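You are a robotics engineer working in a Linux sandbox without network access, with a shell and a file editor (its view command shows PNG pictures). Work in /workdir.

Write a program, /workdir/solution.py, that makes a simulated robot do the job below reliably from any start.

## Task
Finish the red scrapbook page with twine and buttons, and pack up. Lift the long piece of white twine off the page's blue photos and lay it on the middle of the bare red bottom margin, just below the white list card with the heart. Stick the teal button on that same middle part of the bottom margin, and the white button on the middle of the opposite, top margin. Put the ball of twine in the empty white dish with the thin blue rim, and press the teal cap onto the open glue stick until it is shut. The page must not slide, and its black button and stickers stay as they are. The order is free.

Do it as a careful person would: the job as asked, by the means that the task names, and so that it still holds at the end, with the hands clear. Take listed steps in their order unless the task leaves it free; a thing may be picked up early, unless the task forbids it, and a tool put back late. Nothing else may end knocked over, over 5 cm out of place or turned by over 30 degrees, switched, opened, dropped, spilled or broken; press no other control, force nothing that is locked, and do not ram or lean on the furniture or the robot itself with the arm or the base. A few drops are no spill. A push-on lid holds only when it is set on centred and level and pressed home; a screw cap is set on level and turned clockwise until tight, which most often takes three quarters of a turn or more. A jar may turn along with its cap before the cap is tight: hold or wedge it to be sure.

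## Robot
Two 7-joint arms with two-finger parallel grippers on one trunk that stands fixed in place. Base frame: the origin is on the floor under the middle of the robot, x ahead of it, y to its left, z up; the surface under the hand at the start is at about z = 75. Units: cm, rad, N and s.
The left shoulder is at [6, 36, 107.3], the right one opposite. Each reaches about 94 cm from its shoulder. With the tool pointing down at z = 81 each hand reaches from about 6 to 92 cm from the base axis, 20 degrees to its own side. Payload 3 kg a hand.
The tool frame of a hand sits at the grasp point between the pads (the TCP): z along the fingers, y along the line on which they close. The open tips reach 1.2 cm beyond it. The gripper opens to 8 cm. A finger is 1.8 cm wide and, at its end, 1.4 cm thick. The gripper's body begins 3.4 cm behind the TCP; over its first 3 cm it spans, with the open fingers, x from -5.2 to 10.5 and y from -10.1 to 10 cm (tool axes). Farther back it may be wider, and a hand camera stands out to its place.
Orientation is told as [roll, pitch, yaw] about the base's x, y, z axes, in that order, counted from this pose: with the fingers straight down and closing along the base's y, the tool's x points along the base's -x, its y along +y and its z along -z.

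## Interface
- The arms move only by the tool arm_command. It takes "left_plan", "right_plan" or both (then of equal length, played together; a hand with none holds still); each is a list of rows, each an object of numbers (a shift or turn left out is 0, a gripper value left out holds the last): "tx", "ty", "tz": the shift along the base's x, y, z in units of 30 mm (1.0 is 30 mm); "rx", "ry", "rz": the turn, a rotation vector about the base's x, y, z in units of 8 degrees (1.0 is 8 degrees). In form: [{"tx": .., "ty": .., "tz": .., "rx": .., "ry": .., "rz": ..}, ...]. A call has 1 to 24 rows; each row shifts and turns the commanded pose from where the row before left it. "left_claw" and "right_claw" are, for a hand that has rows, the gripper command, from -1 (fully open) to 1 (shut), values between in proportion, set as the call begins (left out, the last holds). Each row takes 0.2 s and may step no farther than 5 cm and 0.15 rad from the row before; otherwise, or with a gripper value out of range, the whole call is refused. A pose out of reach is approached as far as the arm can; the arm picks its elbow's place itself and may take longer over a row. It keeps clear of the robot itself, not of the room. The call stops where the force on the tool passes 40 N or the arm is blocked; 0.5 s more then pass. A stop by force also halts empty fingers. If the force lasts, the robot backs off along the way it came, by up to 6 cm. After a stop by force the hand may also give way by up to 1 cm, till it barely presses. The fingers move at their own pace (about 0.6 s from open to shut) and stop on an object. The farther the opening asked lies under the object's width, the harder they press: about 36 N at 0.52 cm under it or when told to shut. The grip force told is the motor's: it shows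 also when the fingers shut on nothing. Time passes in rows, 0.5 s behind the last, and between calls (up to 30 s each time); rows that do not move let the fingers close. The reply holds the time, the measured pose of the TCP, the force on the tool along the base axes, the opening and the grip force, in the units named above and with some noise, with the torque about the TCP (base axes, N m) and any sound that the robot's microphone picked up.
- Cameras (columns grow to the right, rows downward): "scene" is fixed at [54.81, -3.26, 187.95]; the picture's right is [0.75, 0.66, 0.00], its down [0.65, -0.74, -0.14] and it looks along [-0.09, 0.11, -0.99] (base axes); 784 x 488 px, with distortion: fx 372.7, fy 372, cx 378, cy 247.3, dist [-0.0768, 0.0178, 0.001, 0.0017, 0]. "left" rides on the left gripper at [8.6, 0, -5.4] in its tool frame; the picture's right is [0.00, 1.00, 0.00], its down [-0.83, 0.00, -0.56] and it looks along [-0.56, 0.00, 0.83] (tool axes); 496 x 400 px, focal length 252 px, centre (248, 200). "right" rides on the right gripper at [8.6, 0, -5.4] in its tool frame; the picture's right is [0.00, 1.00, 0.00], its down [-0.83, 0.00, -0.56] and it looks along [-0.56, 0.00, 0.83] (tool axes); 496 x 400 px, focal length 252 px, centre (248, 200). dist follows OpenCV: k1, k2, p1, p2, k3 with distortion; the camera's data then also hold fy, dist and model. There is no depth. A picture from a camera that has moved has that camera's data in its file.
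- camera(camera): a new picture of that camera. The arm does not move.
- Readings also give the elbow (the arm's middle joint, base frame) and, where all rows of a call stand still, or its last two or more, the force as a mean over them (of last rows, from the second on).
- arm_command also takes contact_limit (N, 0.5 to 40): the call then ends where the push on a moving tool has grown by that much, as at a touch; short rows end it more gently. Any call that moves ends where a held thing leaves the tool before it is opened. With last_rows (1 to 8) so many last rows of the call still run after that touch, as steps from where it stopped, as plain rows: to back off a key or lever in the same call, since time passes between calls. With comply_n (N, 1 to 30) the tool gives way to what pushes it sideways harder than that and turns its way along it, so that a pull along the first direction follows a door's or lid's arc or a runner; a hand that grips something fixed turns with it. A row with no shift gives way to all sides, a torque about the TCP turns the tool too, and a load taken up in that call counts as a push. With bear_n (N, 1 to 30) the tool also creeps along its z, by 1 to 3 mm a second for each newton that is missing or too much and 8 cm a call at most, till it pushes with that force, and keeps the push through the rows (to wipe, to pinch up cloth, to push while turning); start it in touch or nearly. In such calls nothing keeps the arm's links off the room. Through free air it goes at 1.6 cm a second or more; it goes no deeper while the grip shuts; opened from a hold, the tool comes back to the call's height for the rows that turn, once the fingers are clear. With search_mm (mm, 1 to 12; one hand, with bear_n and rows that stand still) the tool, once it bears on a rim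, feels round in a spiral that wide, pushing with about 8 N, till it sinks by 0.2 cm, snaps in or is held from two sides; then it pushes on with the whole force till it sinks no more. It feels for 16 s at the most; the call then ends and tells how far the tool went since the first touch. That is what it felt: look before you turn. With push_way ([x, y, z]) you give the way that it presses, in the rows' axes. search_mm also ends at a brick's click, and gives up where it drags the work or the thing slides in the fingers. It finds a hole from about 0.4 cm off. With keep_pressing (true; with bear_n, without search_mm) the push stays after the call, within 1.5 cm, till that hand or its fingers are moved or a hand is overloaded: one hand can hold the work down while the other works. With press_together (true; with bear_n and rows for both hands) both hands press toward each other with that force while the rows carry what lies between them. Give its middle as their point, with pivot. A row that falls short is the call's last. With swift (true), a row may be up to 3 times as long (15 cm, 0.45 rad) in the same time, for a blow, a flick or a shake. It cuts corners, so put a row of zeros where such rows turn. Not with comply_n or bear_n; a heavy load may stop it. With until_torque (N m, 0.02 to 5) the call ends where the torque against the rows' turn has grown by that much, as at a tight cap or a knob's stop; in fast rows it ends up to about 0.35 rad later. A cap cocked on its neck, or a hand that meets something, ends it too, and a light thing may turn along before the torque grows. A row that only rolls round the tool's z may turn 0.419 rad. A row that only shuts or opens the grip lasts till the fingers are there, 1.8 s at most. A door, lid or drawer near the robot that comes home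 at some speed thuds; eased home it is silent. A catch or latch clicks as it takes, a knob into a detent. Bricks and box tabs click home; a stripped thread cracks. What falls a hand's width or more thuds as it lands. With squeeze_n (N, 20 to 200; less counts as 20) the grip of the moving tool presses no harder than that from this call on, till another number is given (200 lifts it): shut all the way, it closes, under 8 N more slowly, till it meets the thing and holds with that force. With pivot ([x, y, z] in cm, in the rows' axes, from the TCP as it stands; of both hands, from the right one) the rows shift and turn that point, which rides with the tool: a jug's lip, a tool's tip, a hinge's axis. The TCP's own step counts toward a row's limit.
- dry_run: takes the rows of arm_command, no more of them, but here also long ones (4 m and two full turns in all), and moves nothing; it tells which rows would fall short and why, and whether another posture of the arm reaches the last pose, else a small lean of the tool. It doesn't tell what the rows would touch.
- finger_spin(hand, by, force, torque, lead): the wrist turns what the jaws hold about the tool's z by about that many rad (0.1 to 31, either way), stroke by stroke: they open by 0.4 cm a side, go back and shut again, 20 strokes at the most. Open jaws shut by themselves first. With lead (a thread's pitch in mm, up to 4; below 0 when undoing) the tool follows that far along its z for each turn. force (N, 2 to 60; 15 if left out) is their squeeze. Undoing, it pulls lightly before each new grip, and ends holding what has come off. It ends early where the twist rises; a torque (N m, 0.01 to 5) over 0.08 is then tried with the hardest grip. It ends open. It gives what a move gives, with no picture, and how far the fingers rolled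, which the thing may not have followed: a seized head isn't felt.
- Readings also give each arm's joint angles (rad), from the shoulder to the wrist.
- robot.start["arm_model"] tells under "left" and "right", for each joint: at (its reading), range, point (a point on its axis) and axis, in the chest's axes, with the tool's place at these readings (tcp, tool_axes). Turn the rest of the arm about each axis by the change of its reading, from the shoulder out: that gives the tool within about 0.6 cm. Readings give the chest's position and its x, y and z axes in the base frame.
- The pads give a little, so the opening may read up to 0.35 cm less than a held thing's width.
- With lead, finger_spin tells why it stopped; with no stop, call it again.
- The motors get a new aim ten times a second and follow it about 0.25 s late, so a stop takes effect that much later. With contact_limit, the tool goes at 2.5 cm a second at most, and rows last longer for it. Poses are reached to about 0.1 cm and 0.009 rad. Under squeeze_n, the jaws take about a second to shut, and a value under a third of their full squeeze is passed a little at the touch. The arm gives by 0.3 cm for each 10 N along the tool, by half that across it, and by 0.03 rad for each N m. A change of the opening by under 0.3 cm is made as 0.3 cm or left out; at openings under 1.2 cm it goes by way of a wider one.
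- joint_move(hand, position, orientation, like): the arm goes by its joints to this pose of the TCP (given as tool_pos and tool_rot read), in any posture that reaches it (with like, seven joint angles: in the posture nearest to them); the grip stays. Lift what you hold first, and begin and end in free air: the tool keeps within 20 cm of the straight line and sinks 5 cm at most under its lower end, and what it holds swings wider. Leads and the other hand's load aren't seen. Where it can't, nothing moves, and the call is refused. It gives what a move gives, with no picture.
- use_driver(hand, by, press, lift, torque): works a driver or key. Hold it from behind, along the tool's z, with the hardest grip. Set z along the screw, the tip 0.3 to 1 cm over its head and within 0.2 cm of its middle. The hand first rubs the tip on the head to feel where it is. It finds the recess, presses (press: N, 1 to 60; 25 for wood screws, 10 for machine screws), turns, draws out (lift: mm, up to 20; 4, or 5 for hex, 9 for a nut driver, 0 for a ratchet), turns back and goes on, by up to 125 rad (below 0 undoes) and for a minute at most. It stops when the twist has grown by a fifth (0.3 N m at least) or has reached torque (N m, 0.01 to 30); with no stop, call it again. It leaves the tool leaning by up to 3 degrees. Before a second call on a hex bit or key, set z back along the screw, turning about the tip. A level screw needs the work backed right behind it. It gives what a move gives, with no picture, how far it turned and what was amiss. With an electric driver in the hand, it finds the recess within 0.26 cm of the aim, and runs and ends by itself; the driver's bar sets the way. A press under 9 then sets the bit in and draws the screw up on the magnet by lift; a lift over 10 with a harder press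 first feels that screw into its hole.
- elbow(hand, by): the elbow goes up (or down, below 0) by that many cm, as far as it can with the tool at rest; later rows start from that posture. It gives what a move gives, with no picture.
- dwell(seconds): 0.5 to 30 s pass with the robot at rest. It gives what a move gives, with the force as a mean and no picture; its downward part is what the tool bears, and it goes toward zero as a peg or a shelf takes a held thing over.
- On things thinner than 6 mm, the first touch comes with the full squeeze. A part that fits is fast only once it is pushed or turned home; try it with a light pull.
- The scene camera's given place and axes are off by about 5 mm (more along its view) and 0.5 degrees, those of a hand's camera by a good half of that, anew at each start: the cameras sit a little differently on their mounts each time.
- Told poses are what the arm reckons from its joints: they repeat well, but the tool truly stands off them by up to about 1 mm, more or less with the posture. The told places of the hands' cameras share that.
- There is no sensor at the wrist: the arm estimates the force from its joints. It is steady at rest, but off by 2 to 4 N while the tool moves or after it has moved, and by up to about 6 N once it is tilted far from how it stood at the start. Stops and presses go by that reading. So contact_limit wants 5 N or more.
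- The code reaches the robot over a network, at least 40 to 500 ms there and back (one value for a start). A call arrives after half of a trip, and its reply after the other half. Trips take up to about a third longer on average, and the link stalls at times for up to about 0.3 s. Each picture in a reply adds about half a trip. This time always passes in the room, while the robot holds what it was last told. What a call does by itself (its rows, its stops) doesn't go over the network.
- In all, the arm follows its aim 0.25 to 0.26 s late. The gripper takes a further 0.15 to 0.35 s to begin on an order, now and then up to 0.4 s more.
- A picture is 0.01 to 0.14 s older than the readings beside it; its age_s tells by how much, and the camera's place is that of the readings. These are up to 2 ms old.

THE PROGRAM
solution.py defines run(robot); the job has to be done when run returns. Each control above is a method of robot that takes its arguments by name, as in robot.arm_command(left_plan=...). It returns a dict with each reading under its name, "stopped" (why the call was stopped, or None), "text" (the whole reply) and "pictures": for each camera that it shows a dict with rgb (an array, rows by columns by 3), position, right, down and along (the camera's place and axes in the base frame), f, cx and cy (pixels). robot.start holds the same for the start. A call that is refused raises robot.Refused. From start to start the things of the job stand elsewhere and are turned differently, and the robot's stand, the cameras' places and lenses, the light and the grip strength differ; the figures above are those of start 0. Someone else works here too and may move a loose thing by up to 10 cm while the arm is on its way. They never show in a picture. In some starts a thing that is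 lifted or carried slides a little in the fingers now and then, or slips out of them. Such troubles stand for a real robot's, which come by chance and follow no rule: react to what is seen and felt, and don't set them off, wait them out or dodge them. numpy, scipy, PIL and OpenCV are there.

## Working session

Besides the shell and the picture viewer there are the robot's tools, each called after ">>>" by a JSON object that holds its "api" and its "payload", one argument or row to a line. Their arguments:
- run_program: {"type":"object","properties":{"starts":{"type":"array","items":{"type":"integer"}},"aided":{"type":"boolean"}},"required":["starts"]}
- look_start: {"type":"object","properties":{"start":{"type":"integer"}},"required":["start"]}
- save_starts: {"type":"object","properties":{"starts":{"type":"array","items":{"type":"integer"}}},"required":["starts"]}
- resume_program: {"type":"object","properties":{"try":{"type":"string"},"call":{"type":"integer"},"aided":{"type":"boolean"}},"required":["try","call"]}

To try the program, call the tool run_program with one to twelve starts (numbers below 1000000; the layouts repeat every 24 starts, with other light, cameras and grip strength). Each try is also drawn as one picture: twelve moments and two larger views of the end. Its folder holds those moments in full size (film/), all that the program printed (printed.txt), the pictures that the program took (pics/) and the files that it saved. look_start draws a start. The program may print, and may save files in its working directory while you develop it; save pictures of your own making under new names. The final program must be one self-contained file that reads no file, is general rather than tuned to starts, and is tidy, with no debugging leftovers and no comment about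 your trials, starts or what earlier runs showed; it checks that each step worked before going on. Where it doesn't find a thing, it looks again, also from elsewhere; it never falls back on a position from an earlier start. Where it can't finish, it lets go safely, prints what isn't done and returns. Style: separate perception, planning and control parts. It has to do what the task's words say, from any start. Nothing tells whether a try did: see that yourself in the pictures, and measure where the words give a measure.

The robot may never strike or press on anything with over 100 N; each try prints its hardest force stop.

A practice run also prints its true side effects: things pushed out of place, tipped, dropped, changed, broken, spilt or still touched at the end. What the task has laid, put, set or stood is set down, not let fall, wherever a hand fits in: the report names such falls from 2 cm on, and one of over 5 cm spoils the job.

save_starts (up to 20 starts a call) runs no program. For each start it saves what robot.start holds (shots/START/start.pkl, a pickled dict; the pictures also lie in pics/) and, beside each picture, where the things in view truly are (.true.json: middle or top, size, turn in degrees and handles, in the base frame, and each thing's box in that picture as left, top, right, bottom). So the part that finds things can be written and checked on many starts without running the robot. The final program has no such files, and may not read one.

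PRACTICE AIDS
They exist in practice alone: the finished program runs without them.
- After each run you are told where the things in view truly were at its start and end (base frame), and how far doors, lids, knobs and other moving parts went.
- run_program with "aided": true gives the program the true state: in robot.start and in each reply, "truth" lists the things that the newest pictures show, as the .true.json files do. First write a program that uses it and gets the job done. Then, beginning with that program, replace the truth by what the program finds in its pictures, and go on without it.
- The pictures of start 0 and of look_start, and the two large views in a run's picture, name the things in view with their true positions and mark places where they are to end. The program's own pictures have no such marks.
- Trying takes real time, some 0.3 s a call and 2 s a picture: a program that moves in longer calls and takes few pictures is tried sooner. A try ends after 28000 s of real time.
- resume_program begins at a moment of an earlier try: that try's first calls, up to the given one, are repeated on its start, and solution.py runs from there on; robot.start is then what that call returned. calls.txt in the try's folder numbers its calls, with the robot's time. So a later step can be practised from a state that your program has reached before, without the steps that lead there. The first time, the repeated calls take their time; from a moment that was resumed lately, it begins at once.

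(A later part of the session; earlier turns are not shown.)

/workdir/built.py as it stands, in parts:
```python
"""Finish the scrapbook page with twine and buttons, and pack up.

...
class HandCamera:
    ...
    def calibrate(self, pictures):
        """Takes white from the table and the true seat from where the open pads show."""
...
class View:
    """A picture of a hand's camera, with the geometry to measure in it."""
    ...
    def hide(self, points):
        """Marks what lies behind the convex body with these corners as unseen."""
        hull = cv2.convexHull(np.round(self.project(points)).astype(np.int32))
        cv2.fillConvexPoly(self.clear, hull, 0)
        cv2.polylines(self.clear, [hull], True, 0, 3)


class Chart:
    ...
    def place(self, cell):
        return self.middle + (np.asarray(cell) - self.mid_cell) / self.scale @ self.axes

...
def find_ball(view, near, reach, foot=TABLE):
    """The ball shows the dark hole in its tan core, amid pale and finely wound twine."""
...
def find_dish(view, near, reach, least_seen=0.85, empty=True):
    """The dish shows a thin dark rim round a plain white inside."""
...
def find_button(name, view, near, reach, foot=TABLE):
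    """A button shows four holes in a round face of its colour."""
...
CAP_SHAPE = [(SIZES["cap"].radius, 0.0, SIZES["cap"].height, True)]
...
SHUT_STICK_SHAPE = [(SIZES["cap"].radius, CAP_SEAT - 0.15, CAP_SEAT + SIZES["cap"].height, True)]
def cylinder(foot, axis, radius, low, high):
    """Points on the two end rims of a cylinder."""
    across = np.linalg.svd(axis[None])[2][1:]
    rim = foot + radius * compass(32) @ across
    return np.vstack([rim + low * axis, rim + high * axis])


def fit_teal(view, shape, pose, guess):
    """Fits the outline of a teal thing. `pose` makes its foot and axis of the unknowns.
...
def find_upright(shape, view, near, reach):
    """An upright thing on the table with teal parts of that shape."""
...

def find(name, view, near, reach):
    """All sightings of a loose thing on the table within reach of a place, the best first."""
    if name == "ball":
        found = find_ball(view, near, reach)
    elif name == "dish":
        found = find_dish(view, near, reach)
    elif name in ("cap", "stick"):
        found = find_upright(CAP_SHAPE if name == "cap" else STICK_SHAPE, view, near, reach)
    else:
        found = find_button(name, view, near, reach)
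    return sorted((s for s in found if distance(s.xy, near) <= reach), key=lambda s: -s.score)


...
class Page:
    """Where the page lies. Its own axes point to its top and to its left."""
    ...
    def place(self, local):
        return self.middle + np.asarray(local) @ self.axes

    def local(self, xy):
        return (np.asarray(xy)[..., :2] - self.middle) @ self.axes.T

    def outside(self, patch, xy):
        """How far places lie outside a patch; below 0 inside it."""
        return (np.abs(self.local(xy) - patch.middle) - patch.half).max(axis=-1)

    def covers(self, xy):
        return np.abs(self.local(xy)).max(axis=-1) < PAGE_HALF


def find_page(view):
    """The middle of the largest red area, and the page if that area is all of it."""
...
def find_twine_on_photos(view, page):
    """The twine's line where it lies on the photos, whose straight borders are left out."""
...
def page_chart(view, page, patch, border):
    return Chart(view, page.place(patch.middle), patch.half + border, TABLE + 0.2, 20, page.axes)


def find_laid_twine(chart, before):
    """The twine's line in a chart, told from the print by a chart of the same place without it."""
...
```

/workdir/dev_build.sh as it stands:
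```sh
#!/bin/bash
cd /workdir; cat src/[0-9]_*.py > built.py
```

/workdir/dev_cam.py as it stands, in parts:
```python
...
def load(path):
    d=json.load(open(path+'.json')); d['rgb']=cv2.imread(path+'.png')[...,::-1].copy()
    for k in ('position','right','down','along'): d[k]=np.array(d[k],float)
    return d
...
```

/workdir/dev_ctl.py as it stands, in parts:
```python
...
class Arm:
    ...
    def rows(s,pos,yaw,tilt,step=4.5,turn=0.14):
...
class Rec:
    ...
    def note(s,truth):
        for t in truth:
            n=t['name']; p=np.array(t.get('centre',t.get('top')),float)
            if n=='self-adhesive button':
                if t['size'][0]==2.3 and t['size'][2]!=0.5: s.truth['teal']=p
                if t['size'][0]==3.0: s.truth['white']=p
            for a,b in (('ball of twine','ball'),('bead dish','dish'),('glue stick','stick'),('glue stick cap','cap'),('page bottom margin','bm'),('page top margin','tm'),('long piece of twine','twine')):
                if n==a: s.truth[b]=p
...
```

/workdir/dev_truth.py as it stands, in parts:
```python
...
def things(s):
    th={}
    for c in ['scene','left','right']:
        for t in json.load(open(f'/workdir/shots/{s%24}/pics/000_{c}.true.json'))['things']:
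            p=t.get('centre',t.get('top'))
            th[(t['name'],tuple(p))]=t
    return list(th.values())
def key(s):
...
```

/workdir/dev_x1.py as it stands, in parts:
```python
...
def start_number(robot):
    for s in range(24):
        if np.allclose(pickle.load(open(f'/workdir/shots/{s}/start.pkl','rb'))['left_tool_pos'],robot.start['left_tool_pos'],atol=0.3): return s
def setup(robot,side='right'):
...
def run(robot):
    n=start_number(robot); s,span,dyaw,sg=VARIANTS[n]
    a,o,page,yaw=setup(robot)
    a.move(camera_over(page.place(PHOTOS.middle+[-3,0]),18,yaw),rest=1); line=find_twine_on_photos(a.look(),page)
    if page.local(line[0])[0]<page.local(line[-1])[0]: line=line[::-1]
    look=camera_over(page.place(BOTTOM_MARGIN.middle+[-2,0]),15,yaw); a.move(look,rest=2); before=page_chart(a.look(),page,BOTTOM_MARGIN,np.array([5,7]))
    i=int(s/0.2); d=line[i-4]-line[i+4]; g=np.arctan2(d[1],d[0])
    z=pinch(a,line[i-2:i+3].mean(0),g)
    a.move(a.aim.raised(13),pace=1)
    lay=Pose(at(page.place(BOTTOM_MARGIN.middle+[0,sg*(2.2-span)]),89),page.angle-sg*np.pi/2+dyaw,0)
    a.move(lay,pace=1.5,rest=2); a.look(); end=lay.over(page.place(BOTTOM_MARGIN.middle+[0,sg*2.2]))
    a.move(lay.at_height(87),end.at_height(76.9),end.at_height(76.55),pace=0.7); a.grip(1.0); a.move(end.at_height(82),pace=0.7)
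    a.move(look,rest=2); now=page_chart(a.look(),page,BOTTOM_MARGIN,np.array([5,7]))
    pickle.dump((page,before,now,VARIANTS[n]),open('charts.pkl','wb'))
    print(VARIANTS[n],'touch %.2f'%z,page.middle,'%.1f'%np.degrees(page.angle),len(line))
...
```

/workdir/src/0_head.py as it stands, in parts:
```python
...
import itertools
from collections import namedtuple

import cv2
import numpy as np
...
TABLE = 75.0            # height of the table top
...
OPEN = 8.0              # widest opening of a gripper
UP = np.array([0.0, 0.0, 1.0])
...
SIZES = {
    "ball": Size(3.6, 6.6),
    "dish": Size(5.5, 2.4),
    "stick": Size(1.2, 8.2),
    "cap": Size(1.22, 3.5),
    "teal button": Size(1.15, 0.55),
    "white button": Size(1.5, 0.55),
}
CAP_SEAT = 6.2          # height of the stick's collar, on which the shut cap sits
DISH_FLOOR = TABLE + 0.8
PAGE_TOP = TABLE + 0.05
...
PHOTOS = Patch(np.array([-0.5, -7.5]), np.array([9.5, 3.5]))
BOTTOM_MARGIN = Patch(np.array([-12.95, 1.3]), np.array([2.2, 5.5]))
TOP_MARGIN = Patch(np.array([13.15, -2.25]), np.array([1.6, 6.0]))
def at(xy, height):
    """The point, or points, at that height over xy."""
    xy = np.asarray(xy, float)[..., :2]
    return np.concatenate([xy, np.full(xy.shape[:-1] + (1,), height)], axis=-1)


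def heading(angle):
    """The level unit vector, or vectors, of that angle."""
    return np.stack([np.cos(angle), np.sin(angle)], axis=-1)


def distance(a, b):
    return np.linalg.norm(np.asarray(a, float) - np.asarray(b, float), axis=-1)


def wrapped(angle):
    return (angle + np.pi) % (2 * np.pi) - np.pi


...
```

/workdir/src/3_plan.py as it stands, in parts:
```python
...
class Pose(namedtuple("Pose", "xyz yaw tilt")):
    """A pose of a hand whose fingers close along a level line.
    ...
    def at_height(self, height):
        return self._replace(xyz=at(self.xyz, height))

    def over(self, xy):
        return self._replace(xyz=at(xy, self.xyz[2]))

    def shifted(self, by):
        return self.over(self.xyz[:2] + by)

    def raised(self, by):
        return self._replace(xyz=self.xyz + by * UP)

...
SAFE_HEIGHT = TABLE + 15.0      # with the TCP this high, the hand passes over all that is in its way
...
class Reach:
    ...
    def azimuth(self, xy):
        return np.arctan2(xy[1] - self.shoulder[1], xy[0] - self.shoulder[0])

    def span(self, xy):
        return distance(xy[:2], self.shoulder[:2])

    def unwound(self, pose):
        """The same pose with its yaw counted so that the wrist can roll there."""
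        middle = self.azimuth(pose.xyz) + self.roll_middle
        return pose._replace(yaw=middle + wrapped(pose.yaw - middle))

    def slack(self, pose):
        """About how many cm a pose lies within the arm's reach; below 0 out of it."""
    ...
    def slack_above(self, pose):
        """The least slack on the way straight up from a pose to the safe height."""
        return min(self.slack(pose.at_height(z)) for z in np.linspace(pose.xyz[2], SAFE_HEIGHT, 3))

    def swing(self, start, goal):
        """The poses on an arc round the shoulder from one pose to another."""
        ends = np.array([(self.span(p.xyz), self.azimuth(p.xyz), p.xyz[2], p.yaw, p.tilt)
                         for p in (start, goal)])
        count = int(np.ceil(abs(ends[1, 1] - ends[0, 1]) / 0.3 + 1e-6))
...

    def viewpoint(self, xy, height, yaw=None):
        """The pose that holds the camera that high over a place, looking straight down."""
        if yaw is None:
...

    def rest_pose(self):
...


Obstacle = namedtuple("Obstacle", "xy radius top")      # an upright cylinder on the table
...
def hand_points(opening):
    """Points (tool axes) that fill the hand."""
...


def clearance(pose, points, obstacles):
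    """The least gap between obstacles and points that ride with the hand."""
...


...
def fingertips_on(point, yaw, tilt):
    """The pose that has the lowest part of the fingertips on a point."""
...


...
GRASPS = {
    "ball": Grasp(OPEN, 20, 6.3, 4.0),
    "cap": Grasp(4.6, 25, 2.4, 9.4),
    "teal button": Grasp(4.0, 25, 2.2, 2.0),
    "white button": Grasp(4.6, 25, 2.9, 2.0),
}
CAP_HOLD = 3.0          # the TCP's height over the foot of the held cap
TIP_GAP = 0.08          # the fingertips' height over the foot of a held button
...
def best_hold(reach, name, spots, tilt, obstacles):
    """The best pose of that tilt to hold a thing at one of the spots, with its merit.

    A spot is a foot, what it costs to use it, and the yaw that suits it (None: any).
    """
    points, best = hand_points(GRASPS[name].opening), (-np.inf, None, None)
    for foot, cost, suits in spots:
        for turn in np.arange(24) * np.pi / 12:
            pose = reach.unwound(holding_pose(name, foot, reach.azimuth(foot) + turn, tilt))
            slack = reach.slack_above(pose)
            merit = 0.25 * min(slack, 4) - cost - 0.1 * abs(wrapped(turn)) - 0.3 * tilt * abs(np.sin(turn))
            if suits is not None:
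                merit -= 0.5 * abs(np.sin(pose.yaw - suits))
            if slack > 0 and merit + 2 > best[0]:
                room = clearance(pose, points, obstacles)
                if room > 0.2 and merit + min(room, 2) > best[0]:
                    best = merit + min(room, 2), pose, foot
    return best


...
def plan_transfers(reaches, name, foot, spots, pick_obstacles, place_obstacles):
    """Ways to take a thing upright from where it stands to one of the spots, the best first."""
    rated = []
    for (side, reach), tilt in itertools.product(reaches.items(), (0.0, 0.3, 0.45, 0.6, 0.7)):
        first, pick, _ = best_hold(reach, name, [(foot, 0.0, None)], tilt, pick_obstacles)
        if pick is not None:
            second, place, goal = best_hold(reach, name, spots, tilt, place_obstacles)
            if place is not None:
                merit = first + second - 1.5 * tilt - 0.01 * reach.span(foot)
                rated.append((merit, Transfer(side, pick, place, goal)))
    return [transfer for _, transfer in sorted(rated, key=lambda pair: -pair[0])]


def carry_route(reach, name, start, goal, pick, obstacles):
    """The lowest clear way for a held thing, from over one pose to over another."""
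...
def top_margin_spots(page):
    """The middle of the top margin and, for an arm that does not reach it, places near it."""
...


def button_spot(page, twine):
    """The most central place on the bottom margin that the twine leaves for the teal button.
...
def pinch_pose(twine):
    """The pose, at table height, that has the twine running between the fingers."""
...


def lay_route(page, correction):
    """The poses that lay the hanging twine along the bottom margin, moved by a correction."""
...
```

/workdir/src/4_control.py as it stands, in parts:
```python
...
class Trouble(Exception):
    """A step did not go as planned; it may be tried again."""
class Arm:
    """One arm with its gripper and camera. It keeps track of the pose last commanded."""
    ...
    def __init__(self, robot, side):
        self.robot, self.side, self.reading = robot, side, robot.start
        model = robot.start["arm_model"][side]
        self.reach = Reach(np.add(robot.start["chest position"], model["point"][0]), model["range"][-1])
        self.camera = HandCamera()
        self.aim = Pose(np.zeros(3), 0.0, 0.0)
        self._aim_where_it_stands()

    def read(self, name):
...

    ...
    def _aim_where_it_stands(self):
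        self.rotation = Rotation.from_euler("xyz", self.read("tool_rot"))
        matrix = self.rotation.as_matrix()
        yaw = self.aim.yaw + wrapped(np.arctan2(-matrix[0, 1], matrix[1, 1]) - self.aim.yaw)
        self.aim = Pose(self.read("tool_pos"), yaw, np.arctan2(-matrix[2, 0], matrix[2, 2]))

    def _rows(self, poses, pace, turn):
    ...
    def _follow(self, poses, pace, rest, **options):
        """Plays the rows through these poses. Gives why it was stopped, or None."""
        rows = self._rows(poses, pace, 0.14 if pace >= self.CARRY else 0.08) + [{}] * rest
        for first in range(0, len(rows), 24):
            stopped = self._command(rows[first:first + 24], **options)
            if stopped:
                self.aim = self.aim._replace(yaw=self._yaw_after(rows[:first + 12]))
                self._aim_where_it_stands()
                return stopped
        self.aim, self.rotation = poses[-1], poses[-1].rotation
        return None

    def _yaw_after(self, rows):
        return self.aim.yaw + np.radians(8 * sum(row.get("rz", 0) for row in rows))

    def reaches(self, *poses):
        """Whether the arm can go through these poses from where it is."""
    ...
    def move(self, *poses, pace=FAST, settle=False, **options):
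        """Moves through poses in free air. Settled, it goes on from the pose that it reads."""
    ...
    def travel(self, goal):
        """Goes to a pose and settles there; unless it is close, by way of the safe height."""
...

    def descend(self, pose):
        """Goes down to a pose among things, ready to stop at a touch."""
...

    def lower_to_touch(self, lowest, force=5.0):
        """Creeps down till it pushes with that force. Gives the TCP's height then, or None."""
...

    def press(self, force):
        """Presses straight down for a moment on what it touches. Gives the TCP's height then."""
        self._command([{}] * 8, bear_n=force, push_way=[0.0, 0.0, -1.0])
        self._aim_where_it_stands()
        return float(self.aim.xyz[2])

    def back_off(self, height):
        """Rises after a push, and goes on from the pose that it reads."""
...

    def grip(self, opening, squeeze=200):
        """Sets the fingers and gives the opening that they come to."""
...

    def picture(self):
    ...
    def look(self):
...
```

```bash
cd /workdir && python - <<'E'
p='/workdir/src/4_control.py'; s=open(p).read()
s=s.replace('''        self.aim = Pose(np.zeros(3), 0.0, 0.0)
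        self._aim_where_it_stands()
''','''        self._aim_where_it_stands()
''')
s=s.replace('''        yaw = self.aim.yaw + wrapped(np.arctan2(-matrix[0, 1], matrix[1, 1]) - self.aim.yaw)
        self.aim = Pose(self.read("tool_pos"), yaw, np.arctan2(-matrix[2, 0], matrix[2, 2]))
''','''        self.aim = self.reach.unwound(Pose(self.read("tool_pos"), np.arctan2(-matrix[0, 1], matrix[1, 1]),
                                           np.arctan2(-matrix[2, 0], matrix[2, 2])))
''')
s=s.replace('''                self.aim = self.aim._replace(yaw=self._yaw_after(rows[:first + 12]))
''','')
s=s.replace('''    def _yaw_after(self, rows):
        return self.aim.yaw + np.radians(8 * sum(row.get("rz", 0) for row in rows))

''','')
open(p,'w').write(s)

p='/workdir/src/1_see.py'; s=open(p).read()
s=s.replace('''def find(name, view, near, reach):
    """All sightings of a loose thing on the table within reach of a place, the best first."""
    if name == "ball":
        found = find_ball(view, near, reach)
''','''def find_held_cap(view, hold):
    """The foot and the axis of a cap that was gripped that high over its foot, or None."""
    closing = view.tool[:, 1]
    ahead = np.cross(closing, UP)

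    def pose(unknowns):
        forward, aside, up, lean = unknowns
        axis = UP * np.cos(lean / 3) + ahead * np.sin(lean / 3)
        return view.tcp + forward * ahead + aside * closing + up * UP - hold * axis, axis

    unknowns, overlap = fit_teal(view, CAP_SHAPE, pose, np.zeros(4))
    return pose(unknowns) if overlap > 0.7 else None


def find(name, view, near, reach, foot=TABLE):
    """All sightings of a loose thing within reach of a place, the best first."""
    if name == "ball":
        found = find_ball(view, near, reach, foot)
''')
s=s.replace('''        found = find_button(name, view, near, reach)
    return sorted((s for s in found if distance(s.xy, near) <= reach), key=lambda s: -s.score)
''','''        found = find_button(name, view, near, reach, foot)
    return sorted((s for s in found if distance(s.xy, near) <= reach), key=lambda s: -s.score)


def most_agreed(sightings):
    """The place that the sightings of several views support best, or None."""
    if not sightings:
        return None
    places = np.array([s.xy for s in sightings])
    support = (distance(places[:, None], places[None]) < 1.5) * np.array([s.score for s in sightings]) ** 4
    best = support[support.sum(axis=1).argmax()]
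    return best @ places / best.sum()
''')
open(p,'w').write(s)
E
cat > src/5_job.py <<'E'
# ======================================================================================
# The job
# ======================================================================================

class Job:
    """Keeps what is known of the table, and does the steps."""

    TRIES = 4
    SURVEY = {"left": ((38, 45), (54, 45), (54, 18), (38, 18)),
              "right": ((38, -8), (54, -8), (54, -32), (38, -32))}

    def __init__(self, robot):
        self.arms = {side: Arm(robot, side) for side in ("left", "right")}
        self.working = None     # the arm that is not at rest
        self.held = None        # the name of the thing in its hand, and the pose that picked it
        self.places = {}        # where each loose thing was last seen
        self.page = None
        self.bare = {}          # charts of parts of the page from before the twine was moved
        self.twine = None       # the twine's line as last seen on the bottom margin
        self.lay_correction = np.zeros(2)
        self.pressed = set()

    # ---- getting about

    def use(self, side):
        """Gives that arm, with the other one out of its way."""
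        if self.working is not self.arms[side]:
            self.rest()
        self.working = self.arms[side]
        return self.working

    def rest(self):
        for arm in self.arms.values():
            if distance(arm.aim.xyz, arm.reach.rest_pose().xyz) > 2:
                arm.travel(arm.reach.rest_pose())
        self.working = None

    def arm_for(self, xy):
        if self.working and self.working.reach.side * xy[1] > -10:
            return self.working
        return self.use("left" if xy[1] > 5 else "right")

    def obstacles(self, *without):
        tops = {"ball": DISH_FLOOR + SIZES["ball"].height, "stick": TABLE + CAP_SEAT + SIZES["cap"].height}
        return [Obstacle(xy, SIZES[name].radius + 0.1, tops.get(name, TABLE + SIZES[name].height))
                for name, xy in self.places.items() if name not in without]

    def foot(self, name):
        """The middle of a thing's underside, where it was last seen."""
        xy = self.places[name]
        if name == "ball" and distance(xy, self.places.get("dish", np.inf)) < 3:
            return at(xy, DISH_FLOOR)
        return at(xy, PAGE_TOP if self.page and self.page.covers(xy) else TABLE)

    # ---- looking

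    def look_down_on(self, xy, height, yaw=None):
        arm = self.arm_for(xy)
        pose = arm.reach.viewpoint(xy, height, yaw)
        while arm.reach.slack(pose) < 1 and arm.reach.span(pose.xyz) > 50:
            pose = pose.shifted(-heading(arm.reach.azimuth(pose.xyz)))
        arm.travel(pose)
        if arm.opening < OPEN - 0.5:
            arm.grip(OPEN)
        return arm.look()

    def survey(self):
        """Views of the near part of the table, for which the cameras are calibrated."""
        views = []
        for side, stands in self.SURVEY.items():
            arm, pictures = self.use(side), []
            arm.grip(OPEN)
            for xy in stands:
                arm.travel(arm.reach.viewpoint(xy, 30, 0.0))
                pictures.append(arm.picture())
            arm.camera.calibrate(pictures)
            views += [View(picture, arm.camera, OPEN) for picture in pictures]
        return views

    def note(self, names, views):
        """Notes where the views show these things."""
        for name in names:
            self.places.pop(name, None)
            xy = most_agreed([s for view in views for s in find(name, view, view.origin[:2], 28)])
            if xy is not None:
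                self.places[name] = xy

    def search(self, name):
        """Looks for a thing round where it was last seen, and then all over."""
        if name in self.places:
            last = self.places[name]
            self.note([name], [self.look_down_on(np.maximum(last + offset, (28, -np.inf)), 26)
                               for offset in ((-4, 0), (3, 7), (3, -7))])
        if name not in self.places:
            self.note([name], self.survey())
        if name not in self.places:
            raise Trouble(f"the {name} is not to be seen")

    def inspect(self, name):
        """Looks at a thing from close above, and searches for it if it is not there."""
        for _ in range(3):
            if name in self.places:
                view = self.look_down_on(self.places[name], 14 + SIZES[name].height)
                seen = find(name, view, self.places[name], 3.0, self.foot(name)[2])
                if seen:
                    self.places[name] = seen[0].xy
                    return
            self.search(name)
        raise Trouble(f"the {name} does not show from close by")

    def locate_page(self):
        near = np.array([68.0, 0.0])
        for offset in ((-10, 0), (-10, 0), (-14, 6), (-14, -6), (-6, 15), (-6, -15)):
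            middle, page = find_page(self.look_down_on(near + offset, 38, np.pi))
            if page:
                self.page = page
                return
            near = near if middle is None else middle
        raise Trouble("the page is not to be seen")

    # ---- picking, carrying and setting down

    def choose_transfer(self, name, spots, target):
        reaches = {side: arm.reach for side, arm in self.arms.items()}
        transfers = plan_transfers(reaches, name, self.foot(name), spots,
                                   self.obstacles(name), self.obstacles(name, target))
        for transfer in transfers[:4]:
            arm = self.use(transfer.side)
            hover = transfer.pick.raised(HOVER[name])
            arm.travel(hover)
            above = transfer.place.at_height(SAFE_HEIGHT)
            if arm.reaches(transfer.pick, hover, *arm.reach.swing(hover, above), transfer.place):
                return transfer
        raise Trouble(f"no hand can take the {name} to its place")

    def approach(self, name, spots, target):
        """Hovers over a thing till two looks agree on its place. Gives the way to take it."""
        transfer, steady = None, False
        for _ in range(10):
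            if name not in self.places:
                self.search(name)
            if transfer is None:
                transfer, steady = self.choose_transfer(name, spots, target), False
                self.working.grip(GRASPS[name].opening)
            arm, expected = self.working, self.places[name]
            seen = find(name, arm.look(), expected, 2.0, self.foot(name)[2])
            if not seen:
                self.search(name)
                transfer = None
                continue
            self.places[name], shift = seen[0].xy, seen[0].xy - expected
            transfer = transfer._replace(pick=transfer.pick.shifted(shift))
            if steady and np.linalg.norm(shift) < 0.15:
                return transfer
            arm.travel(transfer.pick.raised(HOVER[name]))
            transfer, steady = transfer if np.linalg.norm(shift) < 1 else None, True
        raise Trouble(f"the {name} was not seen at rest")

    def holds(self, name):
        return abs(self.working.opening - GRASPS[name].width) < 0.25 * GRASPS[name].width

    def pick_up(self, name, spots, target=None):
        """Takes a thing and carries it over the best of the spots. Gives the way chosen."""
        transfer = self.approach(name, spots, target)
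        arm, pick = self.working, transfer.pick
        if name.endswith("button"):
            arm.descend(pick.raised(1.0))
            touch = arm.lower_to_touch(pick.xyz[2] - 0.6)
            if touch is None or touch > pick.xyz[2] + 0.25:
                raise Trouble(f"the fingertips did not come down beside the {name}")
            arm.back_off(TIP_GAP)
        else:
            arm.descend(pick)
        arm.grip(0.0, GRASPS[name].squeeze)
        if not self.holds(name):
            raise Trouble(f"the fingers shut to {arm.opening:.1f} cm, not on the {name}")
        self.held = name, pick
        self.carry(transfer.place, target)
        return transfer

    def carry(self, goal, target=None):
        arm, (name, pick) = self.working, self.held
        route = carry_route(arm.reach, name, arm.aim, goal, pick, self.obstacles(name, target))
        arm.move(route[0], pace=arm.SLOW)
        if self.holds(name):
            arm.move(*route[1:], pace=arm.CARRY, settle=True)
        if not self.holds(name):
            raise Trouble(f"the {name} slipped out of the fingers")

    def set_down(self, height):
        """Lowers the held thing till it bears, which is expected at that height of the TCP."""
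        arm = self.working
        if arm.aim.xyz[2] > height + 2.5:
            arm.descend(arm.aim.at_height(height + 2.0))
        touch = arm.lower_to_touch(height - 1.0)
        if touch is None:
            raise Trouble(f"the {self.held[0]} met nothing to stand on")
        return touch

    def let_go(self):
        arm, (name, _) = self.working, self.held
        arm.grip(min(arm.opening + 1.0, OPEN) if name.endswith("button") else GRASPS[name].opening)
        self.held, self.places[name] = None, arm.aim.xyz[:2]
        arm.move(arm.aim.raised(HOVER[name]), pace=arm.SLOW, settle=True)

    def recover(self):
        """Puts back what the hand still holds, and takes the hand up and away."""
        arm = self.working
        if arm is None:
            return
        if self.held and self.holds(self.held[0]):
            name, pick = self.held
            try:
                self.carry(pick)
            except Trouble as trouble:
                print(f"While putting back the {name}: {trouble}.")
            if self.holds(name):
                arm.lower_to_touch(pick.xyz[2] - 1.5)
                self.let_go()
        if self.held:
            self.places[self.held[0]], self.held = arm.aim.xyz[:2], None
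        arm.grip(min(arm.opening + 1.0, OPEN))
        arm.back_off(max(SAFE_HEIGHT - arm.aim.xyz[2], 1.0))

    # ---- the ball

    def ball_is_packed(self):
        if "dish" not in self.places:
            return False
        view = self.look_down_on(self.places["dish"], 24)
        dish = find_dish(view, self.places["dish"], 11, least_seen=0.6, empty=False)
        ball = dish and find("ball", view, dish[0].xy, 2.0, DISH_FLOOR)
        if ball:
            self.places.update(dish=dish[0].xy, ball=ball[0].xy)
        return bool(ball)

    def pack_ball(self):
        self.inspect("dish")
        transfer = self.pick_up("ball", [(at(self.places["dish"], DISH_FLOOR), 0.0, None)], "dish")
        arm = self.working
        view = arm.look()
        ball = arm.aim.xyz + transfer.goal - transfer.place.xyz
        view.hide(cylinder(ball, UP, SIZES["ball"].radius, 0.5, SIZES["ball"].height - 0.5))
        seen = find_dish(view, ball[:2], 3.0, least_seen=0.3)
        if not seen:
            raise Trouble("the dish is not under the ball")
        self.places["dish"] = seen[0].xy
        arm.travel(arm.aim.shifted(seen[0].xy - ball[:2]))
        self.set_down(transfer.place.xyz[2])
        self.let_go()

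    # ---- the glue stick

    def stick_is_shut(self):
        if "stick" not in self.pressed:
            return False
        view = self.look_down_on(self.places["stick"] + (3, 6), 24)
        seen = [s for s in find_upright(SHUT_STICK_SHAPE, view, self.places["stick"], 11) if s.score > 0.75]
        if seen:
            self.places["stick"] = max(seen, key=lambda s: s.score).xy
        return bool(seen)

    def line_up_cap(self):
        """Brings the held cap upright over the stick. Gives the height of its foot."""
        arm = self.working
        for _ in range(8):
            view = arm.look()
            cap = find_held_cap(view, CAP_HOLD)
            if cap is None:
                raise Trouble("the cap does not show between the fingers")
            foot, axis = cap
            view.hide(cylinder(foot, axis, SIZES["cap"].radius + 0.05, 0.0, SIZES["cap"].height))
            seen = find("stick", view, foot[:2], 3.0)
            if not seen:
                raise Trouble("the stick is not under the cap")
            self.places["stick"] = seen[0].xy
            miss = seen[0].xy - foot[:2]
            if np.linalg.norm(miss) < 0.06:
                return foot[2]
            arm.travel(arm.aim.shifted(miss))
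        raise Trouble("the cap did not come to rest over the stick")

    def shut_stick(self):
        self.pressed.discard("stick")
        self.inspect("stick")
        self.pick_up("cap", [(at(self.places["stick"], TABLE + CAP_SEAT), 0.0, None)], "stick")
        arm = self.working
        foot = self.line_up_cap()
        home = arm.aim.xyz[2] - (foot - TABLE - CAP_SEAT)
        touch = arm.lower_to_touch(home - 0.5)
        if touch is None or touch > home + 0.8:
            raise Trouble("the cap did not go over the neck of the stick")
        if arm.press(15.0) > home + 0.3:
            raise Trouble("the cap did not go home")
        arm.back_off(0.7)
        self.let_go()
        self.places.pop("cap")
        self.pressed.add("stick")

    # ---- the twine

    def page_view(self, patch):
        height, back = (18, 3) if patch is PHOTOS else (15, 2)
        self.use("right" if self.page.place(PHOTOS.middle)[1] < 10 else "left")
        return self.look_down_on(self.page.place(patch.middle - (back, 0)), height, np.pi)

    def twine_is_laid(self):
        if "margin" not in self.bare:
            return False
        chart = page_chart(self.page_view(BOTTOM_MARGIN), self.page, BOTTOM_MARGIN, np.array([5, 7]))
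        self.twine = find_laid_twine(chart, self.bare["margin"])
        return self.twine is not None and self.page.outside(BOTTOM_MARGIN, self.twine.mean(axis=0)) < 0

    def lay_twine(self):
        if self.page is None:
            self.locate_page()
        if "margin" not in self.bare:
            self.bare["margin"] = page_chart(self.page_view(BOTTOM_MARGIN), self.page, BOTTOM_MARGIN,
                                             np.array([5, 7]))
        line = find_twine_on_photos(self.page_view(PHOTOS), self.page)
        if line is None:
            raise Trouble("the twine is not to be seen")
        if self.page.local(line[0])[0] < self.page.local(line[-1])[0]:
            line = line[::-1]
        arm = self.working
        pinch = arm.reach.unwound(pinch_pose(line))
        arm.travel(pinch.raised(4.0))
        arm.grip(PINCH_OPENING)
        arm.descend(pinch.raised(1.2))
        if arm.lower_to_touch(pinch.xyz[2] - 0.5) is None:
            raise Trouble("the fingertips did not meet the page")
        arm.grip(0.0)
        route = [arm.reach.unwound(pose) for pose in lay_route(self.page, self.lay_correction)]
        arm.move(arm.aim.at_height(route[0].xyz[2]), pace=1.0)
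        arm.move(route[0], pace=1.5, settle=True)
        arm.move(*route[1:], pace=arm.SLOW)
        arm.grip(1.0)
        arm.back_off(5.0)

    # ---- the buttons

    def button_is_stuck(self, name, margin):
        if name not in self.pressed:
            return False
        view = self.look_down_on(self.places[name] - (4, 0), 15, np.pi)
        seen = find(name, view, self.places[name], 3.0, PAGE_TOP)
        return bool(seen) and self.page.outside(margin, seen[0].xy) < 0

    def stick_button(self, name, margin):
        self.pressed.discard(name)
        if self.page is None:
            self.locate_page()
        if margin is TOP_MARGIN:
            spots = top_margin_spots(self.page)
        else:
            xy = (self.page.place(margin.middle) if self.twine is None
                  else button_spot(self.page, self.twine)[0])
            spots = [(at(xy, PAGE_TOP), 0.0, self.page.angle)]
        transfer = self.pick_up(name, spots)
        arm = self.working
        self.set_down(transfer.place.xyz[2])
        self.let_go()
        arm.grip(GRASPS[name].opening)
        seen = find(name, arm.look(), transfer.goal[:2], 3.0, PAGE_TOP)
        if not seen or self.page.outside(margin, seen[0].xy) > 0:
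            raise Trouble(f"the {name} does not lie on its margin")
        self.places[name] = seen[0].xy
        top = fingertips_on(at(seen[0].xy, PAGE_TOP + SIZES[name].height), arm.aim.yaw, arm.aim.tilt)
        arm.grip(0.0)
        arm.descend(top.raised(1.0))
        touch = arm.lower_to_touch(top.xyz[2] - 0.35)
        if touch is None:
            raise Trouble(f"the fingertips did not meet the {name}")
        arm.press(10.0)
        arm.back_off(4.0)
        self.pressed.add(name)

    # ---- all of it

    def attempt(self, aim, do, is_done):
        """Does a step till it is seen to be done. Tells whether it is."""
        for _ in range(self.TRIES):
            try:
                do()
                if is_done():
                    return True
                print(f"To {aim}: it does not look done.")
            except (Trouble, self.refused) as trouble:
                print(f"To {aim}: {trouble}.")
                self.recover()
        return False

    def run(self):
        steps = [("put the ball in the dish", self.pack_ball, self.ball_is_packed),
                 ("shut the glue stick", self.shut_stick, self.stick_is_shut),
                 ("lay the twine", self.lay_twine, self.twine_is_laid)]
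        steps += [(f"stick on the {name}", partial(self.stick_button, name, margin),
                   partial(self.button_is_stuck, name, margin))
                  for name, margin in (("teal button", BOTTOM_MARGIN), ("white button", TOP_MARGIN))]
        self.note(SIZES, self.survey())
        undone = [step[0] for step in steps if not self.attempt(*step)]
        self.rest()
        print("Not done: " + "; ".join(undone) + "." if undone else "All done.")


def run(robot):
    job = Job(robot)
    job.refused = robot.Refused
    job.run()
E
python - <<'E'
p='/workdir/src/0_head.py'; s=open(p).read()
s=s.replace("from collections import namedtuple\n","from collections import namedtuple\nfrom functools import partial\n")
open(p,'w').write(s)
p='/workdir/src/3_plan.py'; s=open(p).read()
s=s.replace("CAP_HOLD = 3.0 ","HOVER = {\"ball\": 6.0, \"cap\": 5.0, \"teal button\": 5.0, \"white button\": 5.0}\nPINCH_OPENING = 1.0\nCAP_HOLD = 3.0 ")
open(p,'w').write(s)
E
./dev_build.sh && cat > dev_plan.py <<'E'
from built import *
import pickle,time
from dev_truth import key
np.set_printoptions(precision=1,suppress=True,linewidth=200)
class R: pass
for s in range(24):
    r=R(); r.start=pickle.load(open(f'shots/{s}/start.pkl','rb')); J=Job(r); k=key(s)
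    d=k['bm'][:2]-[56.8,5.4]; k.setdefault('cap',np.r_[d+[42,-24],0])
    J.places={n:k[n.split()[0]][:2] for n in SIZES}; J.page=Page(d+[69.6,3.0],np.radians(-5))
    reaches={a:J.arms[a].reach for a in J.arms}; out=[]; t=time.time()
    for n,spots,tg in (('ball',[(at(J.places['dish'],DISH_FLOOR),0,None)],'dish'),('cap',[(at(J.places['stick'],81.2),0,None)],'stick'),('teal button',[(at(k['bm'],75),0,J.page.angle)],None),('white button',top_margin_spots(J.page),None)):
        T=plan_transfers(reaches,n,J.foot(n),spots,J.obstacles(n),J.obstacles(n,tg))
        if not T: out.append(n+' NONE'); continue
        T=T[0]; rc=reaches[T.side]; ro=carry_route(rc,n,T.pick,T.place,T.pick,J.obstacles(n,tg))
        out.append('%s %s t%.2f y%.1f>%.1f c%.1f s%.1f,%.1f h%.0f'%(n[:4],T.side[0],T.pick.tilt,T.pick.yaw-rc.azimuth(T.pick.xyz),T.place.yaw-rc.azimuth(T.place.xyz),min(9,clearance(T.pick,hand_points(GRASPS[n].opening),J.obstacles(n))),min(9,rc.slack_above(T.pick)),min(9,rc.slack_above(T.place)),ro[0].xyz[2]-T.pick.xyz[2]))
        if n=='white button': out.append(str(J.page.local(T.goal)-TOP_MARGIN.middle))
        if n=='cap': J.places.pop(n)
        else: J.places[n]=T.goal[:2]
    print(s,' | '.join(out),'%.1fs'%(time.time()-t))
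E
python dev_plan.py
```

```text
0 ball l t0.00 y0.0>0.0 c4.6 s8.7,5.7 h4 | cap r t0.00 y-0.8>-0.0 c2.2 s7.3,6.7 h9 | teal l t0.00 y0.0>0.5 c9.0 s9.0,9.0 h2 | whit r t0.70 y0.0>3.1 c3.1 s9.0,3.0 h2 | [-0. -0.] 0.5s
1 ball l t0.00 y0.0>-0.0 c7.3 s9.0,8.0 h4 | cap r t0.30 y0.3>0.0 c2.5 s9.0,7.9 h9 | teal r t0.00 y0.0>-0.5 c9.0 s9.0,9.0 h2 | whit r t0.70 y0.0>3.1 c7.3 s9.0,3.3 h2 | [-0. -0.] 0.3s
2 ball l t0.60 y-0.0>0.0 c3.9 s4.8,9.0 h4 | cap r t0.30 y0.0>0.0 c5.7 s9.0,7.2 h9 | teal r t0.00 y-0.3>-0.8 c3.1 s4.1,9.0 h7 | whit r t0.70 y0.0>3.1 c4.0 s9.0,2.9 h2 | [-0. -0.] 0.5s
3 ball l t0.30 y0.0>0.0 c6.6 s9.0,4.2 h4 | cap r t0.00 y0.3>0.0 c3.4 s7.3,9.0 h9 | teal l t0.00 y0.5>0.5 c2.3 s9.0,9.0 h3 | whit r t0.70 y0.0>3.1 c2.8 s5.7,3.0 h3 | [-0. -0.] 0.5s
4 ball l t0.30 y0.0>0.0 c4.5 s7.8,9.0 h4 | cap r t0.30 y-0.0>0.0 c3.7 s9.0,8.2 h9 | teal l t0.00 y0.0>0.5 c9.0 s8.5,9.0 h2 | whit r t0.70 y0.0>3.1 c3.6 s9.0,2.9 h2 | [-0. -0.] 0.5s
5 ball l t0.00 y0.0>0.0 c6.0 s6.5,3.5 h4 | cap r t0.00 y-0.3>0.0 c3.2 s7.3,2.9 h9 | teal l t0.00 y0.0>0.5 c9.0 s3.4,9.0 h2 | whit r t0.70 y-0.0>3.1 c7.8 s9.0,3.0 h2 | [-0. -0.] 0.5s
6 ball l t0.30 y0.0>0.0 c7.1 s9.0,8.7 h4 | cap r t0.00 y-0.5>0.0 c3.1 s7.3,4.8 h9 | teal l t0.00 y0.0>0.5 c4.6 s9.0,9.0 h2 | whit r t0.70 y0.0>3.1 c3.0 s6.1,3.0 h3 | [-0. -0.] 0.5s
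7 ball l t0.30 y0.0>0.0 c4.0 s9.0,3.9 h4 | cap r t0.00 y0.3>-0.0 c3.5 s7.2,9.0 h9 | teal r t0.00 y0.0>-0.8 c5.8 s9.0,9.0 h2 | whit r t0.70 y-0.0>3.1 c4.8 s9.0,3.0 h2 | [-0. -0.] 0.5s
8 ball l t0.00 y0.0>0.0 c9.0 s4.3,5.6 h4 | cap r t0.30 y-0.3>0.0 c2.3 s9.0,9.0 h9 | teal l t0.00 y0.0>0.3 c5.0 s9.0,9.0 h2 | whit r t0.70 y0.0>3.1 c4.1 s8.2,0.0 h2 | [-0.6 -2. ] 0.5s
9 ball l t0.60 y-0.0>0.0 c6.2 s9.0,6.4 h4 | cap r t0.45 y-0.0>0.0 c4.7 s9.0,5.5 h9 | teal l t0.00 y0.0>0.5 c6.8 s3.5,9.0 h2 | whit r t0.70 y0.0>3.1 c7.2 s9.0,3.0 h2 | [-0. -0.] 0.5s
10 ball l t0.60 y0.0>-0.0 c6.9 s6.3,9.0 h4 | cap r t0.70 y-1.0>0.0 c1.9 s9.0,9.0 h9 | teal l t0.00 y0.0>0.5 c4.3 s8.6,9.0 h3 | whit l t0.70 y0.0>3.1 c4.0 s9.0,2.7 h3 | [-0. -0.] 0.5s
11 ball l t0.45 y0.0>-0.0 c3.7 s9.0,6.1 h4 | cap r t0.30 y0.0>0.0 c2.5 s9.0,5.0 h9 | teal l t0.00 y0.0>0.5 c9.0 s9.0,9.0 h2 | whit r t0.45 y0.0>3.1 c4.1 s9.0,4.1 h2 | [-0. -0.] 0.5s
12 ball l t0.00 y0.0>0.0 c4.8 s8.2,2.7 h4 | cap r t0.30 y-0.3>0.0 c1.9 s9.0,9.0 h9 | teal r t0.00 y0.0>-0.8 c6.2 s9.0,9.0 h2 | whit l t0.60 y0.0>3.1 c3.0 s9.0,4.0 h3 | [-0. -0.] 0.5s
13 ball l t0.00 y0.0>0.0 c7.0 s9.0,3.2 h4 | cap r t0.30 y-0.0>0.0 c3.7 s9.0,7.5 h9 | teal l t0.00 y0.0>0.5 c9.0 s9.0,9.0 h2 | whit r t0.70 y-0.0>3.1 c5.9 s9.0,0.4 h2 | [-0. -0.] 0.5s
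14 ball l t0.00 y0.0>0.0 c9.0 s4.9,9.0 h4 | cap r t0.30 y-0.5>0.0 c1.6 s9.0,9.0 h9 | teal l t0.00 y0.0>0.5 c9.0 s7.9,9.0 h2 | whit r t0.60 y1.0>3.1 c2.5 s5.6,2.3 h12 | [-0. -0.] 0.6s
15 ball l t0.00 y0.0>0.0 c2.9 s5.9,2.5 h4 | cap r t0.00 y-0.3>0.0 c2.8 s7.3,3.5 h9 | teal l t0.00 y0.0>0.5 c7.0 s9.0,9.0 h2 | whit r t0.70 y0.0>3.1 c4.6 s9.0,3.0 h2 | [-0. -0.] 0.5s
16 ball l t0.45 y0.0>0.0 c6.4 s9.0,5.8 h4 | cap l t0.00 y0.3>0.0 c2.5 s5.0,5.7 h9 | teal l t0.00 y0.0>0.3 c8.1 s6.4,9.0 h2 | whit l t0.60 y0.0>3.1 c3.4 s9.0,4.0 h2 | [-0. -0.] 0.5s
17 ball l t0.00 y0.0>0.0 c3.0 s9.0,4.8 h4 | cap r t0.30 y-1.6>0.0 c2.0 s4.1,9.0 h9 | teal l t0.00 y0.0>0.3 c9.0 s5.8,9.0 h2 | whit l t0.60 y0.3>3.1 c2.0 s7.3,4.0 h2 | [-0. -0.] 0.5s
18 ball l t0.00 y0.0>-0.0 c7.4 s7.7,8.3 h4 | cap r t0.45 y0.0>-0.0 c8.3 s9.0,4.9 h9 | teal l t0.00 y0.0>0.5 c5.3 s9.0,9.0 h2 | whit r t0.70 y-0.0>3.1 c2.3 s8.3,2.9 h2 | [-0. -0.] 0.5s
19 ball l t0.00 y0.0>0.0 c9.0 s6.7,5.5 h4 | cap r t0.00 y-0.3>0.0 c3.2 s9.0,4.9 h9 | teal l t0.00 y0.0>0.3 c9.0 s8.4,9.0 h2 | whit l t0.45 y0.0>3.1 c6.9 s5.6,2.5 h2 | [-0. -0.] 0.5s
20 ball l t0.45 y0.0>-0.0 c3.9 s6.5,9.0 h4 | cap r t0.45 y-0.0>0.0 c3.2 s9.0,6.4 h9 | teal l t0.00 y0.0>0.5 c5.5 s7.3,9.0 h2 | whit r t0.60 y0.0>3.1 c6.6 s9.0,4.1 h3 | [-0. -0.] 0.4s
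21 ball l t0.45 y0.0>0.0 c3.9 s4.4,9.0 h4 | cap r t0.45 y0.0>0.0 c4.9 s9.0,4.7 h9 | teal l t0.00 y0.0>0.5 c9.0 s6.8,9.0 h2 | whit r t0.60 y-0.0>3.1 c3.6 s9.0,4.1 h2 | [-0. -0.] 0.4s
22 ball l t0.30 y-0.0>0.0 c6.8 s9.0,3.8 h4 | cap r t0.45 y0.0>0.0 c5.5 s9.0,6.2 h9 | teal l t0.00 y0.0>0.5 c3.6 s6.5,9.0 h3 | whit r t0.70 y-0.0>3.1 c2.1 s9.0,3.0 h3 | [-0. -0.] 0.5s
23 ball l t0.00 y0.0>0.0 c9.0 s4.5,3.0 h4 | cap r t0.30 y-0.5>0.0 c1.8 s9.0,9.0 h9 | teal r t0.00 y-0.0>-0.8 c4.2 s3.5,9.0 h2 | whit r t0.60 y0.8>3.1 c2.2 s9.0,2.3 h2 | [-0. -0.] 0.5s
```

```bash
cd /workdir && sed -i 's/merit = 0.25 \* min(slack, 4)/merit = 0.35 * min(slack, 2.5)/; s/first + second - 1.5 \* tilt/first + second - 2.0 * tilt/' src/3_plan.py && ./dev_build.sh && cat > dev_run.py <<'E'
import built as B, numpy as np, json, traceback, sys, time, pickle
np.set_printoptions(precision=2,suppress=True,linewidth=200)
KEEP={'ball of twine':'ball','bead dish':'dish','glue stick':'stick','glue stick cap':'cap','long piece of twine':'twine','scrapbook page':'page'}
def short(truth):
    o={}
    for t in truth or []:
        n=KEEP.get(t['name'])
        if t['name']=='self-adhesive button': n={(2.3,0.6):'teal',(3.0,0.6):'white'}.get((t['size'][0],t['size'][2]))
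        if n: o[n]=t.get('centre',t.get('top'))
    return o
class Spy:
    def __init__(s,robot):
        s.r=robot; s.start=robot.start; s.Refused=robot.Refused; s.f=open('log.txt','w'); s.n=0; s.side='left'
    def __getattr__(s,name):
        def call(**kw):
            fr=sys._getframe(1); st=[]
            while fr and len(st)<9:
                if fr.f_code.co_filename.endswith('built.py') and not fr.f_code.co_name.startswith(('_','<')) and fr.f_code.co_name not in('run','attempt','move','picture'): st.append(fr.f_code.co_name)
                fr=fr.f_back
            s.n+=1
            try: r=getattr(s.r,name)(**kw)
            except Exception as e:
                s.f.write(f'{s.n} {name} REFUSED {e}\n'); s.f.flush(); raise
            side=kw.get('camera') or next((k[:-5] for k in kw if k.endswith('_plan')),s.side); s.side=side
            opt={k:(round(v,2) if isinstance(v,float) else v) for k,v in kw.items() if not k.endswith('_plan') and k not in('camera','push_way')}
            line=f"{s.n} {'/'.join(st[::-1])} {name[:3]} {side[0]}{len(kw.get(side+'_plan',[])) or ''} {opt or ''}"
            if name=='dry_run': line+=' '+r['text'][:300].replace('\n',' ')
            else:
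                line+=f" t{r['clock']:.1f} p{np.array(r[side+'_tool_pos'])} F{np.array(r[side+'_wrist_force']).round(1)} w{r[side+'_grip_width']} g{r[side+'_grasp_force']}"
                if r.get('stopped'): line+=' STOP '+str(r['stopped'])
                if r.get('heard'): line+=' HEARD '+str(r['heard'])
                if name=='camera': line+=' '+json.dumps(short(r.get('truth'))).replace('"','').replace(' ','')
            s.f.write(line+'\n'); s.f.flush(); return r
        return call
def layout(robot):
    for s in range(24):
        if np.allclose(pickle.load(open(f'/workdir/shots/{s}/start.pkl','rb'))['left_tool_pos'],robot.start['left_tool_pos'],atol=0.3): return s
def spy_on(spy,name,fmt):
    f=getattr(B,name)
    def g(*a,**k):
        r=f(*a,**k); t=fmt(r,*a,**k)
        if t: spy.f.write('   '+name+' '+t+'\n'); spy.f.flush()
        return r
    setattr(B,name,g)
def run(robot,tweak=None):
    spy=Spy(robot); charts=[]
    spy_on(spy,'find',lambda r,n,v,near,reach,*a:reach<20 and n+' '+' '.join('%s %.2f'%(s.xy,s.score) for s in r))
    spy_on(spy,'most_agreed',lambda r,S:'%s of %d'%(r,len(S)))
    spy_on(spy,'find_dish',lambda r,v,near,reach,**k:k and ' '.join('%s %.2f'%(s.xy,s.score) for s in r)+'.')
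    spy_on(spy,'find_held_cap',lambda r,v,h:str(r and (r[0]-v.tcp,r[1])))
    spy_on(spy,'find_upright',lambda r,sh,*a:sh is B.SHUT_STICK_SHAPE and ' '.join('%s %.2f'%(s.xy,s.score) for s in r)+'.')
    spy_on(spy,'find_page',lambda r,v:'%s %s'%(r[0],r[1] and round(np.degrees(r[1].angle),2)))
    spy_on(spy,'button_spot',lambda r,p,t:'%s gap %.2f'%(p.local(r[0])-B.BOTTOM_MARGIN.middle,r[1]))
    def laid(r,c,b):
        charts.append((c,b,r)); pickle.dump(charts,open('charts.pkl','wb'))
        return 'None' if r is None else '%d %s'%(len(r),r.mean(0))
    spy_on(spy,'find_laid_twine',laid)
    if tweak: tweak(layout(robot),spy)
    t=time.process_time()
    try: B.run(spy)
    except Exception as e:
        spy.f.write(traceback.format_exc()); print('CRASH',repr(e))
    spy.f.write('cpu %.0f\n'%(time.process_time()-t)); spy.f.close()
E
cat > solution.py <<'E'
import sys; sys.path.insert(0,'/workdir')
from dev_run import run
E
```

```text
(no output)
```

>>> {"api": "run_program", "payload": {
  "starts": [0],
  "aided": true
}}

```text
start 0: the program ran to its end; ended at 10 s after 5 calls; force stops 0; side effects: none; picture: runs/016_start0/film.png
truly, at the start (base frame, cm): long piece of twine middle [67.8, -3.1, 75.5]; page bottom margin top [56.8, 5.4, 75.0], turned -95.0 degrees; self-adhesive button middle [47.9, -3.6, 75.3], turned -9.0 degrees; page top margin top [82.5, -0.4, 75.0], turned -95.0 degrees; self-adhesive button middle [40.6, 12.3, 75.3], turned 81.0 degrees; ball of twine middle [43.7, 24.4, 78.3], turned 23.0 degrees; bead dish middle [40.9, 46.6, 76.2], turned -70.0 degrees; glue stick middle [37.7, -15.9, 79.1], turned -59.0 degrees; self-adhesive button middle [67.0, -28.5, 75.3], turned -90.0 degrees; self-adhesive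 button middle [67.5, -33.5, 75.3], turned -65.0 degrees; card middle [76.0, -33.0, 75.0], turned -86.0 degrees; glue stick cap middle [42.0, -24.0, 76.7], turned -90.0 degrees; ticket booth sticker middle [68.3, -8.1, 75.6], turned -90.0 degrees; brown tape roll middle [68.7, 28.6, 75.3], turned -90.0 degrees; paper film frame middle [63.2, 35.6, 75.3], its own corners [[61.7, 36.1, 75.2], [62.1, 34.4, 75.2], [64.6, 35.1, 75.3], [64.2, 36.9, 75.3]], 100% lying open; film strip paper middle [59.3, 33.9, 75.0], its own corners [[56.6, 34.8, 75.0], [57.7, 31.6, 75.0], [62.0, 33.1, 75.0], [61.0, 36.3, 75.0]], 100% lying open
truly, at the end (base frame, cm): long piece of twine middle [67.8, -3.1, 75.5]; page bottom margin top [56.8, 5.4, 75.0], turned -95.0 degrees; self-adhesive button middle [47.9, -3.6, 75.3], turned -9.0 degrees; page top margin top [82.5, -0.4, 75.0], turned -95.0 degrees; self-adhesive button middle [40.6, 12.3, 75.3], turned 81.0 degrees; ball of twine middle [43.7, 24.4, 78.3], turned 23.0 degrees; bead dish middle [40.9, 46.6, 76.2], turned -70.0 degrees; glue stick middle [37.7, -15.9, 79.1], turned -59.0 degrees; paper word strip middle [56.0, 41.4, 75.1], its own corners [[55.8, 42.8, 75.1], [55.7, 40.0, 75.1], [56.2, 39.9, 75.1], [56.3, 42.8, 75.1]], 100% lying open; paper label middle [56.9, 40.8, 75.2], its own corners [[56.9, 42.2, 75.2], [56.4, 39.5, 75.2], [56.9, 39.3, 75.2], [57.4, 42.1, 75.2]], 100% lying open; black paper offcut middle [56.6, 38.6, 75.0], its own corners [[52.5, 39.2, 75.0], [55.8, 35.1, 75.0], [60.4, 37.5, 75.0], [57.6, 42.7, 75.0]], 100% lying open; small paper flag middle [57.4, 39.3, 75.2], its own corners [[57.0, 39.0, 75.2], [57.0, 38.9, 75.2], [57.8, 38.6, 75.2], [57.7, 40.7, 75.2]], 100% lying open; starry paper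 card middle [58.8, 42.6, 75.1], its own corners [[56.7, 46.1, 75.1], [56.3, 38.6, 75.1], [61.0, 39.1, 75.2], [61.2, 46.6, 75.2]], 100% lying open; white tape roll middle [59.5, 41.8, 75.7], turned -90.0 degrees; seat ticket middle [59.2, 41.1, 75.2], its own corners [[58.0, 43.3, 75.2], [58.6, 38.6, 75.2], [60.2, 38.9, 75.2], [60.1, 43.6, 75.2]], 100% lying open; paper ticket middle [59.5, 41.9, 75.2], its own corners [[57.6, 42.7, 75.2], [59.6, 39.7, 75.2], [61.4, 41.0, 75.3], [59.4, 44.0, 75.2]], 100% lying open
CRASH KeyError('clock')
```

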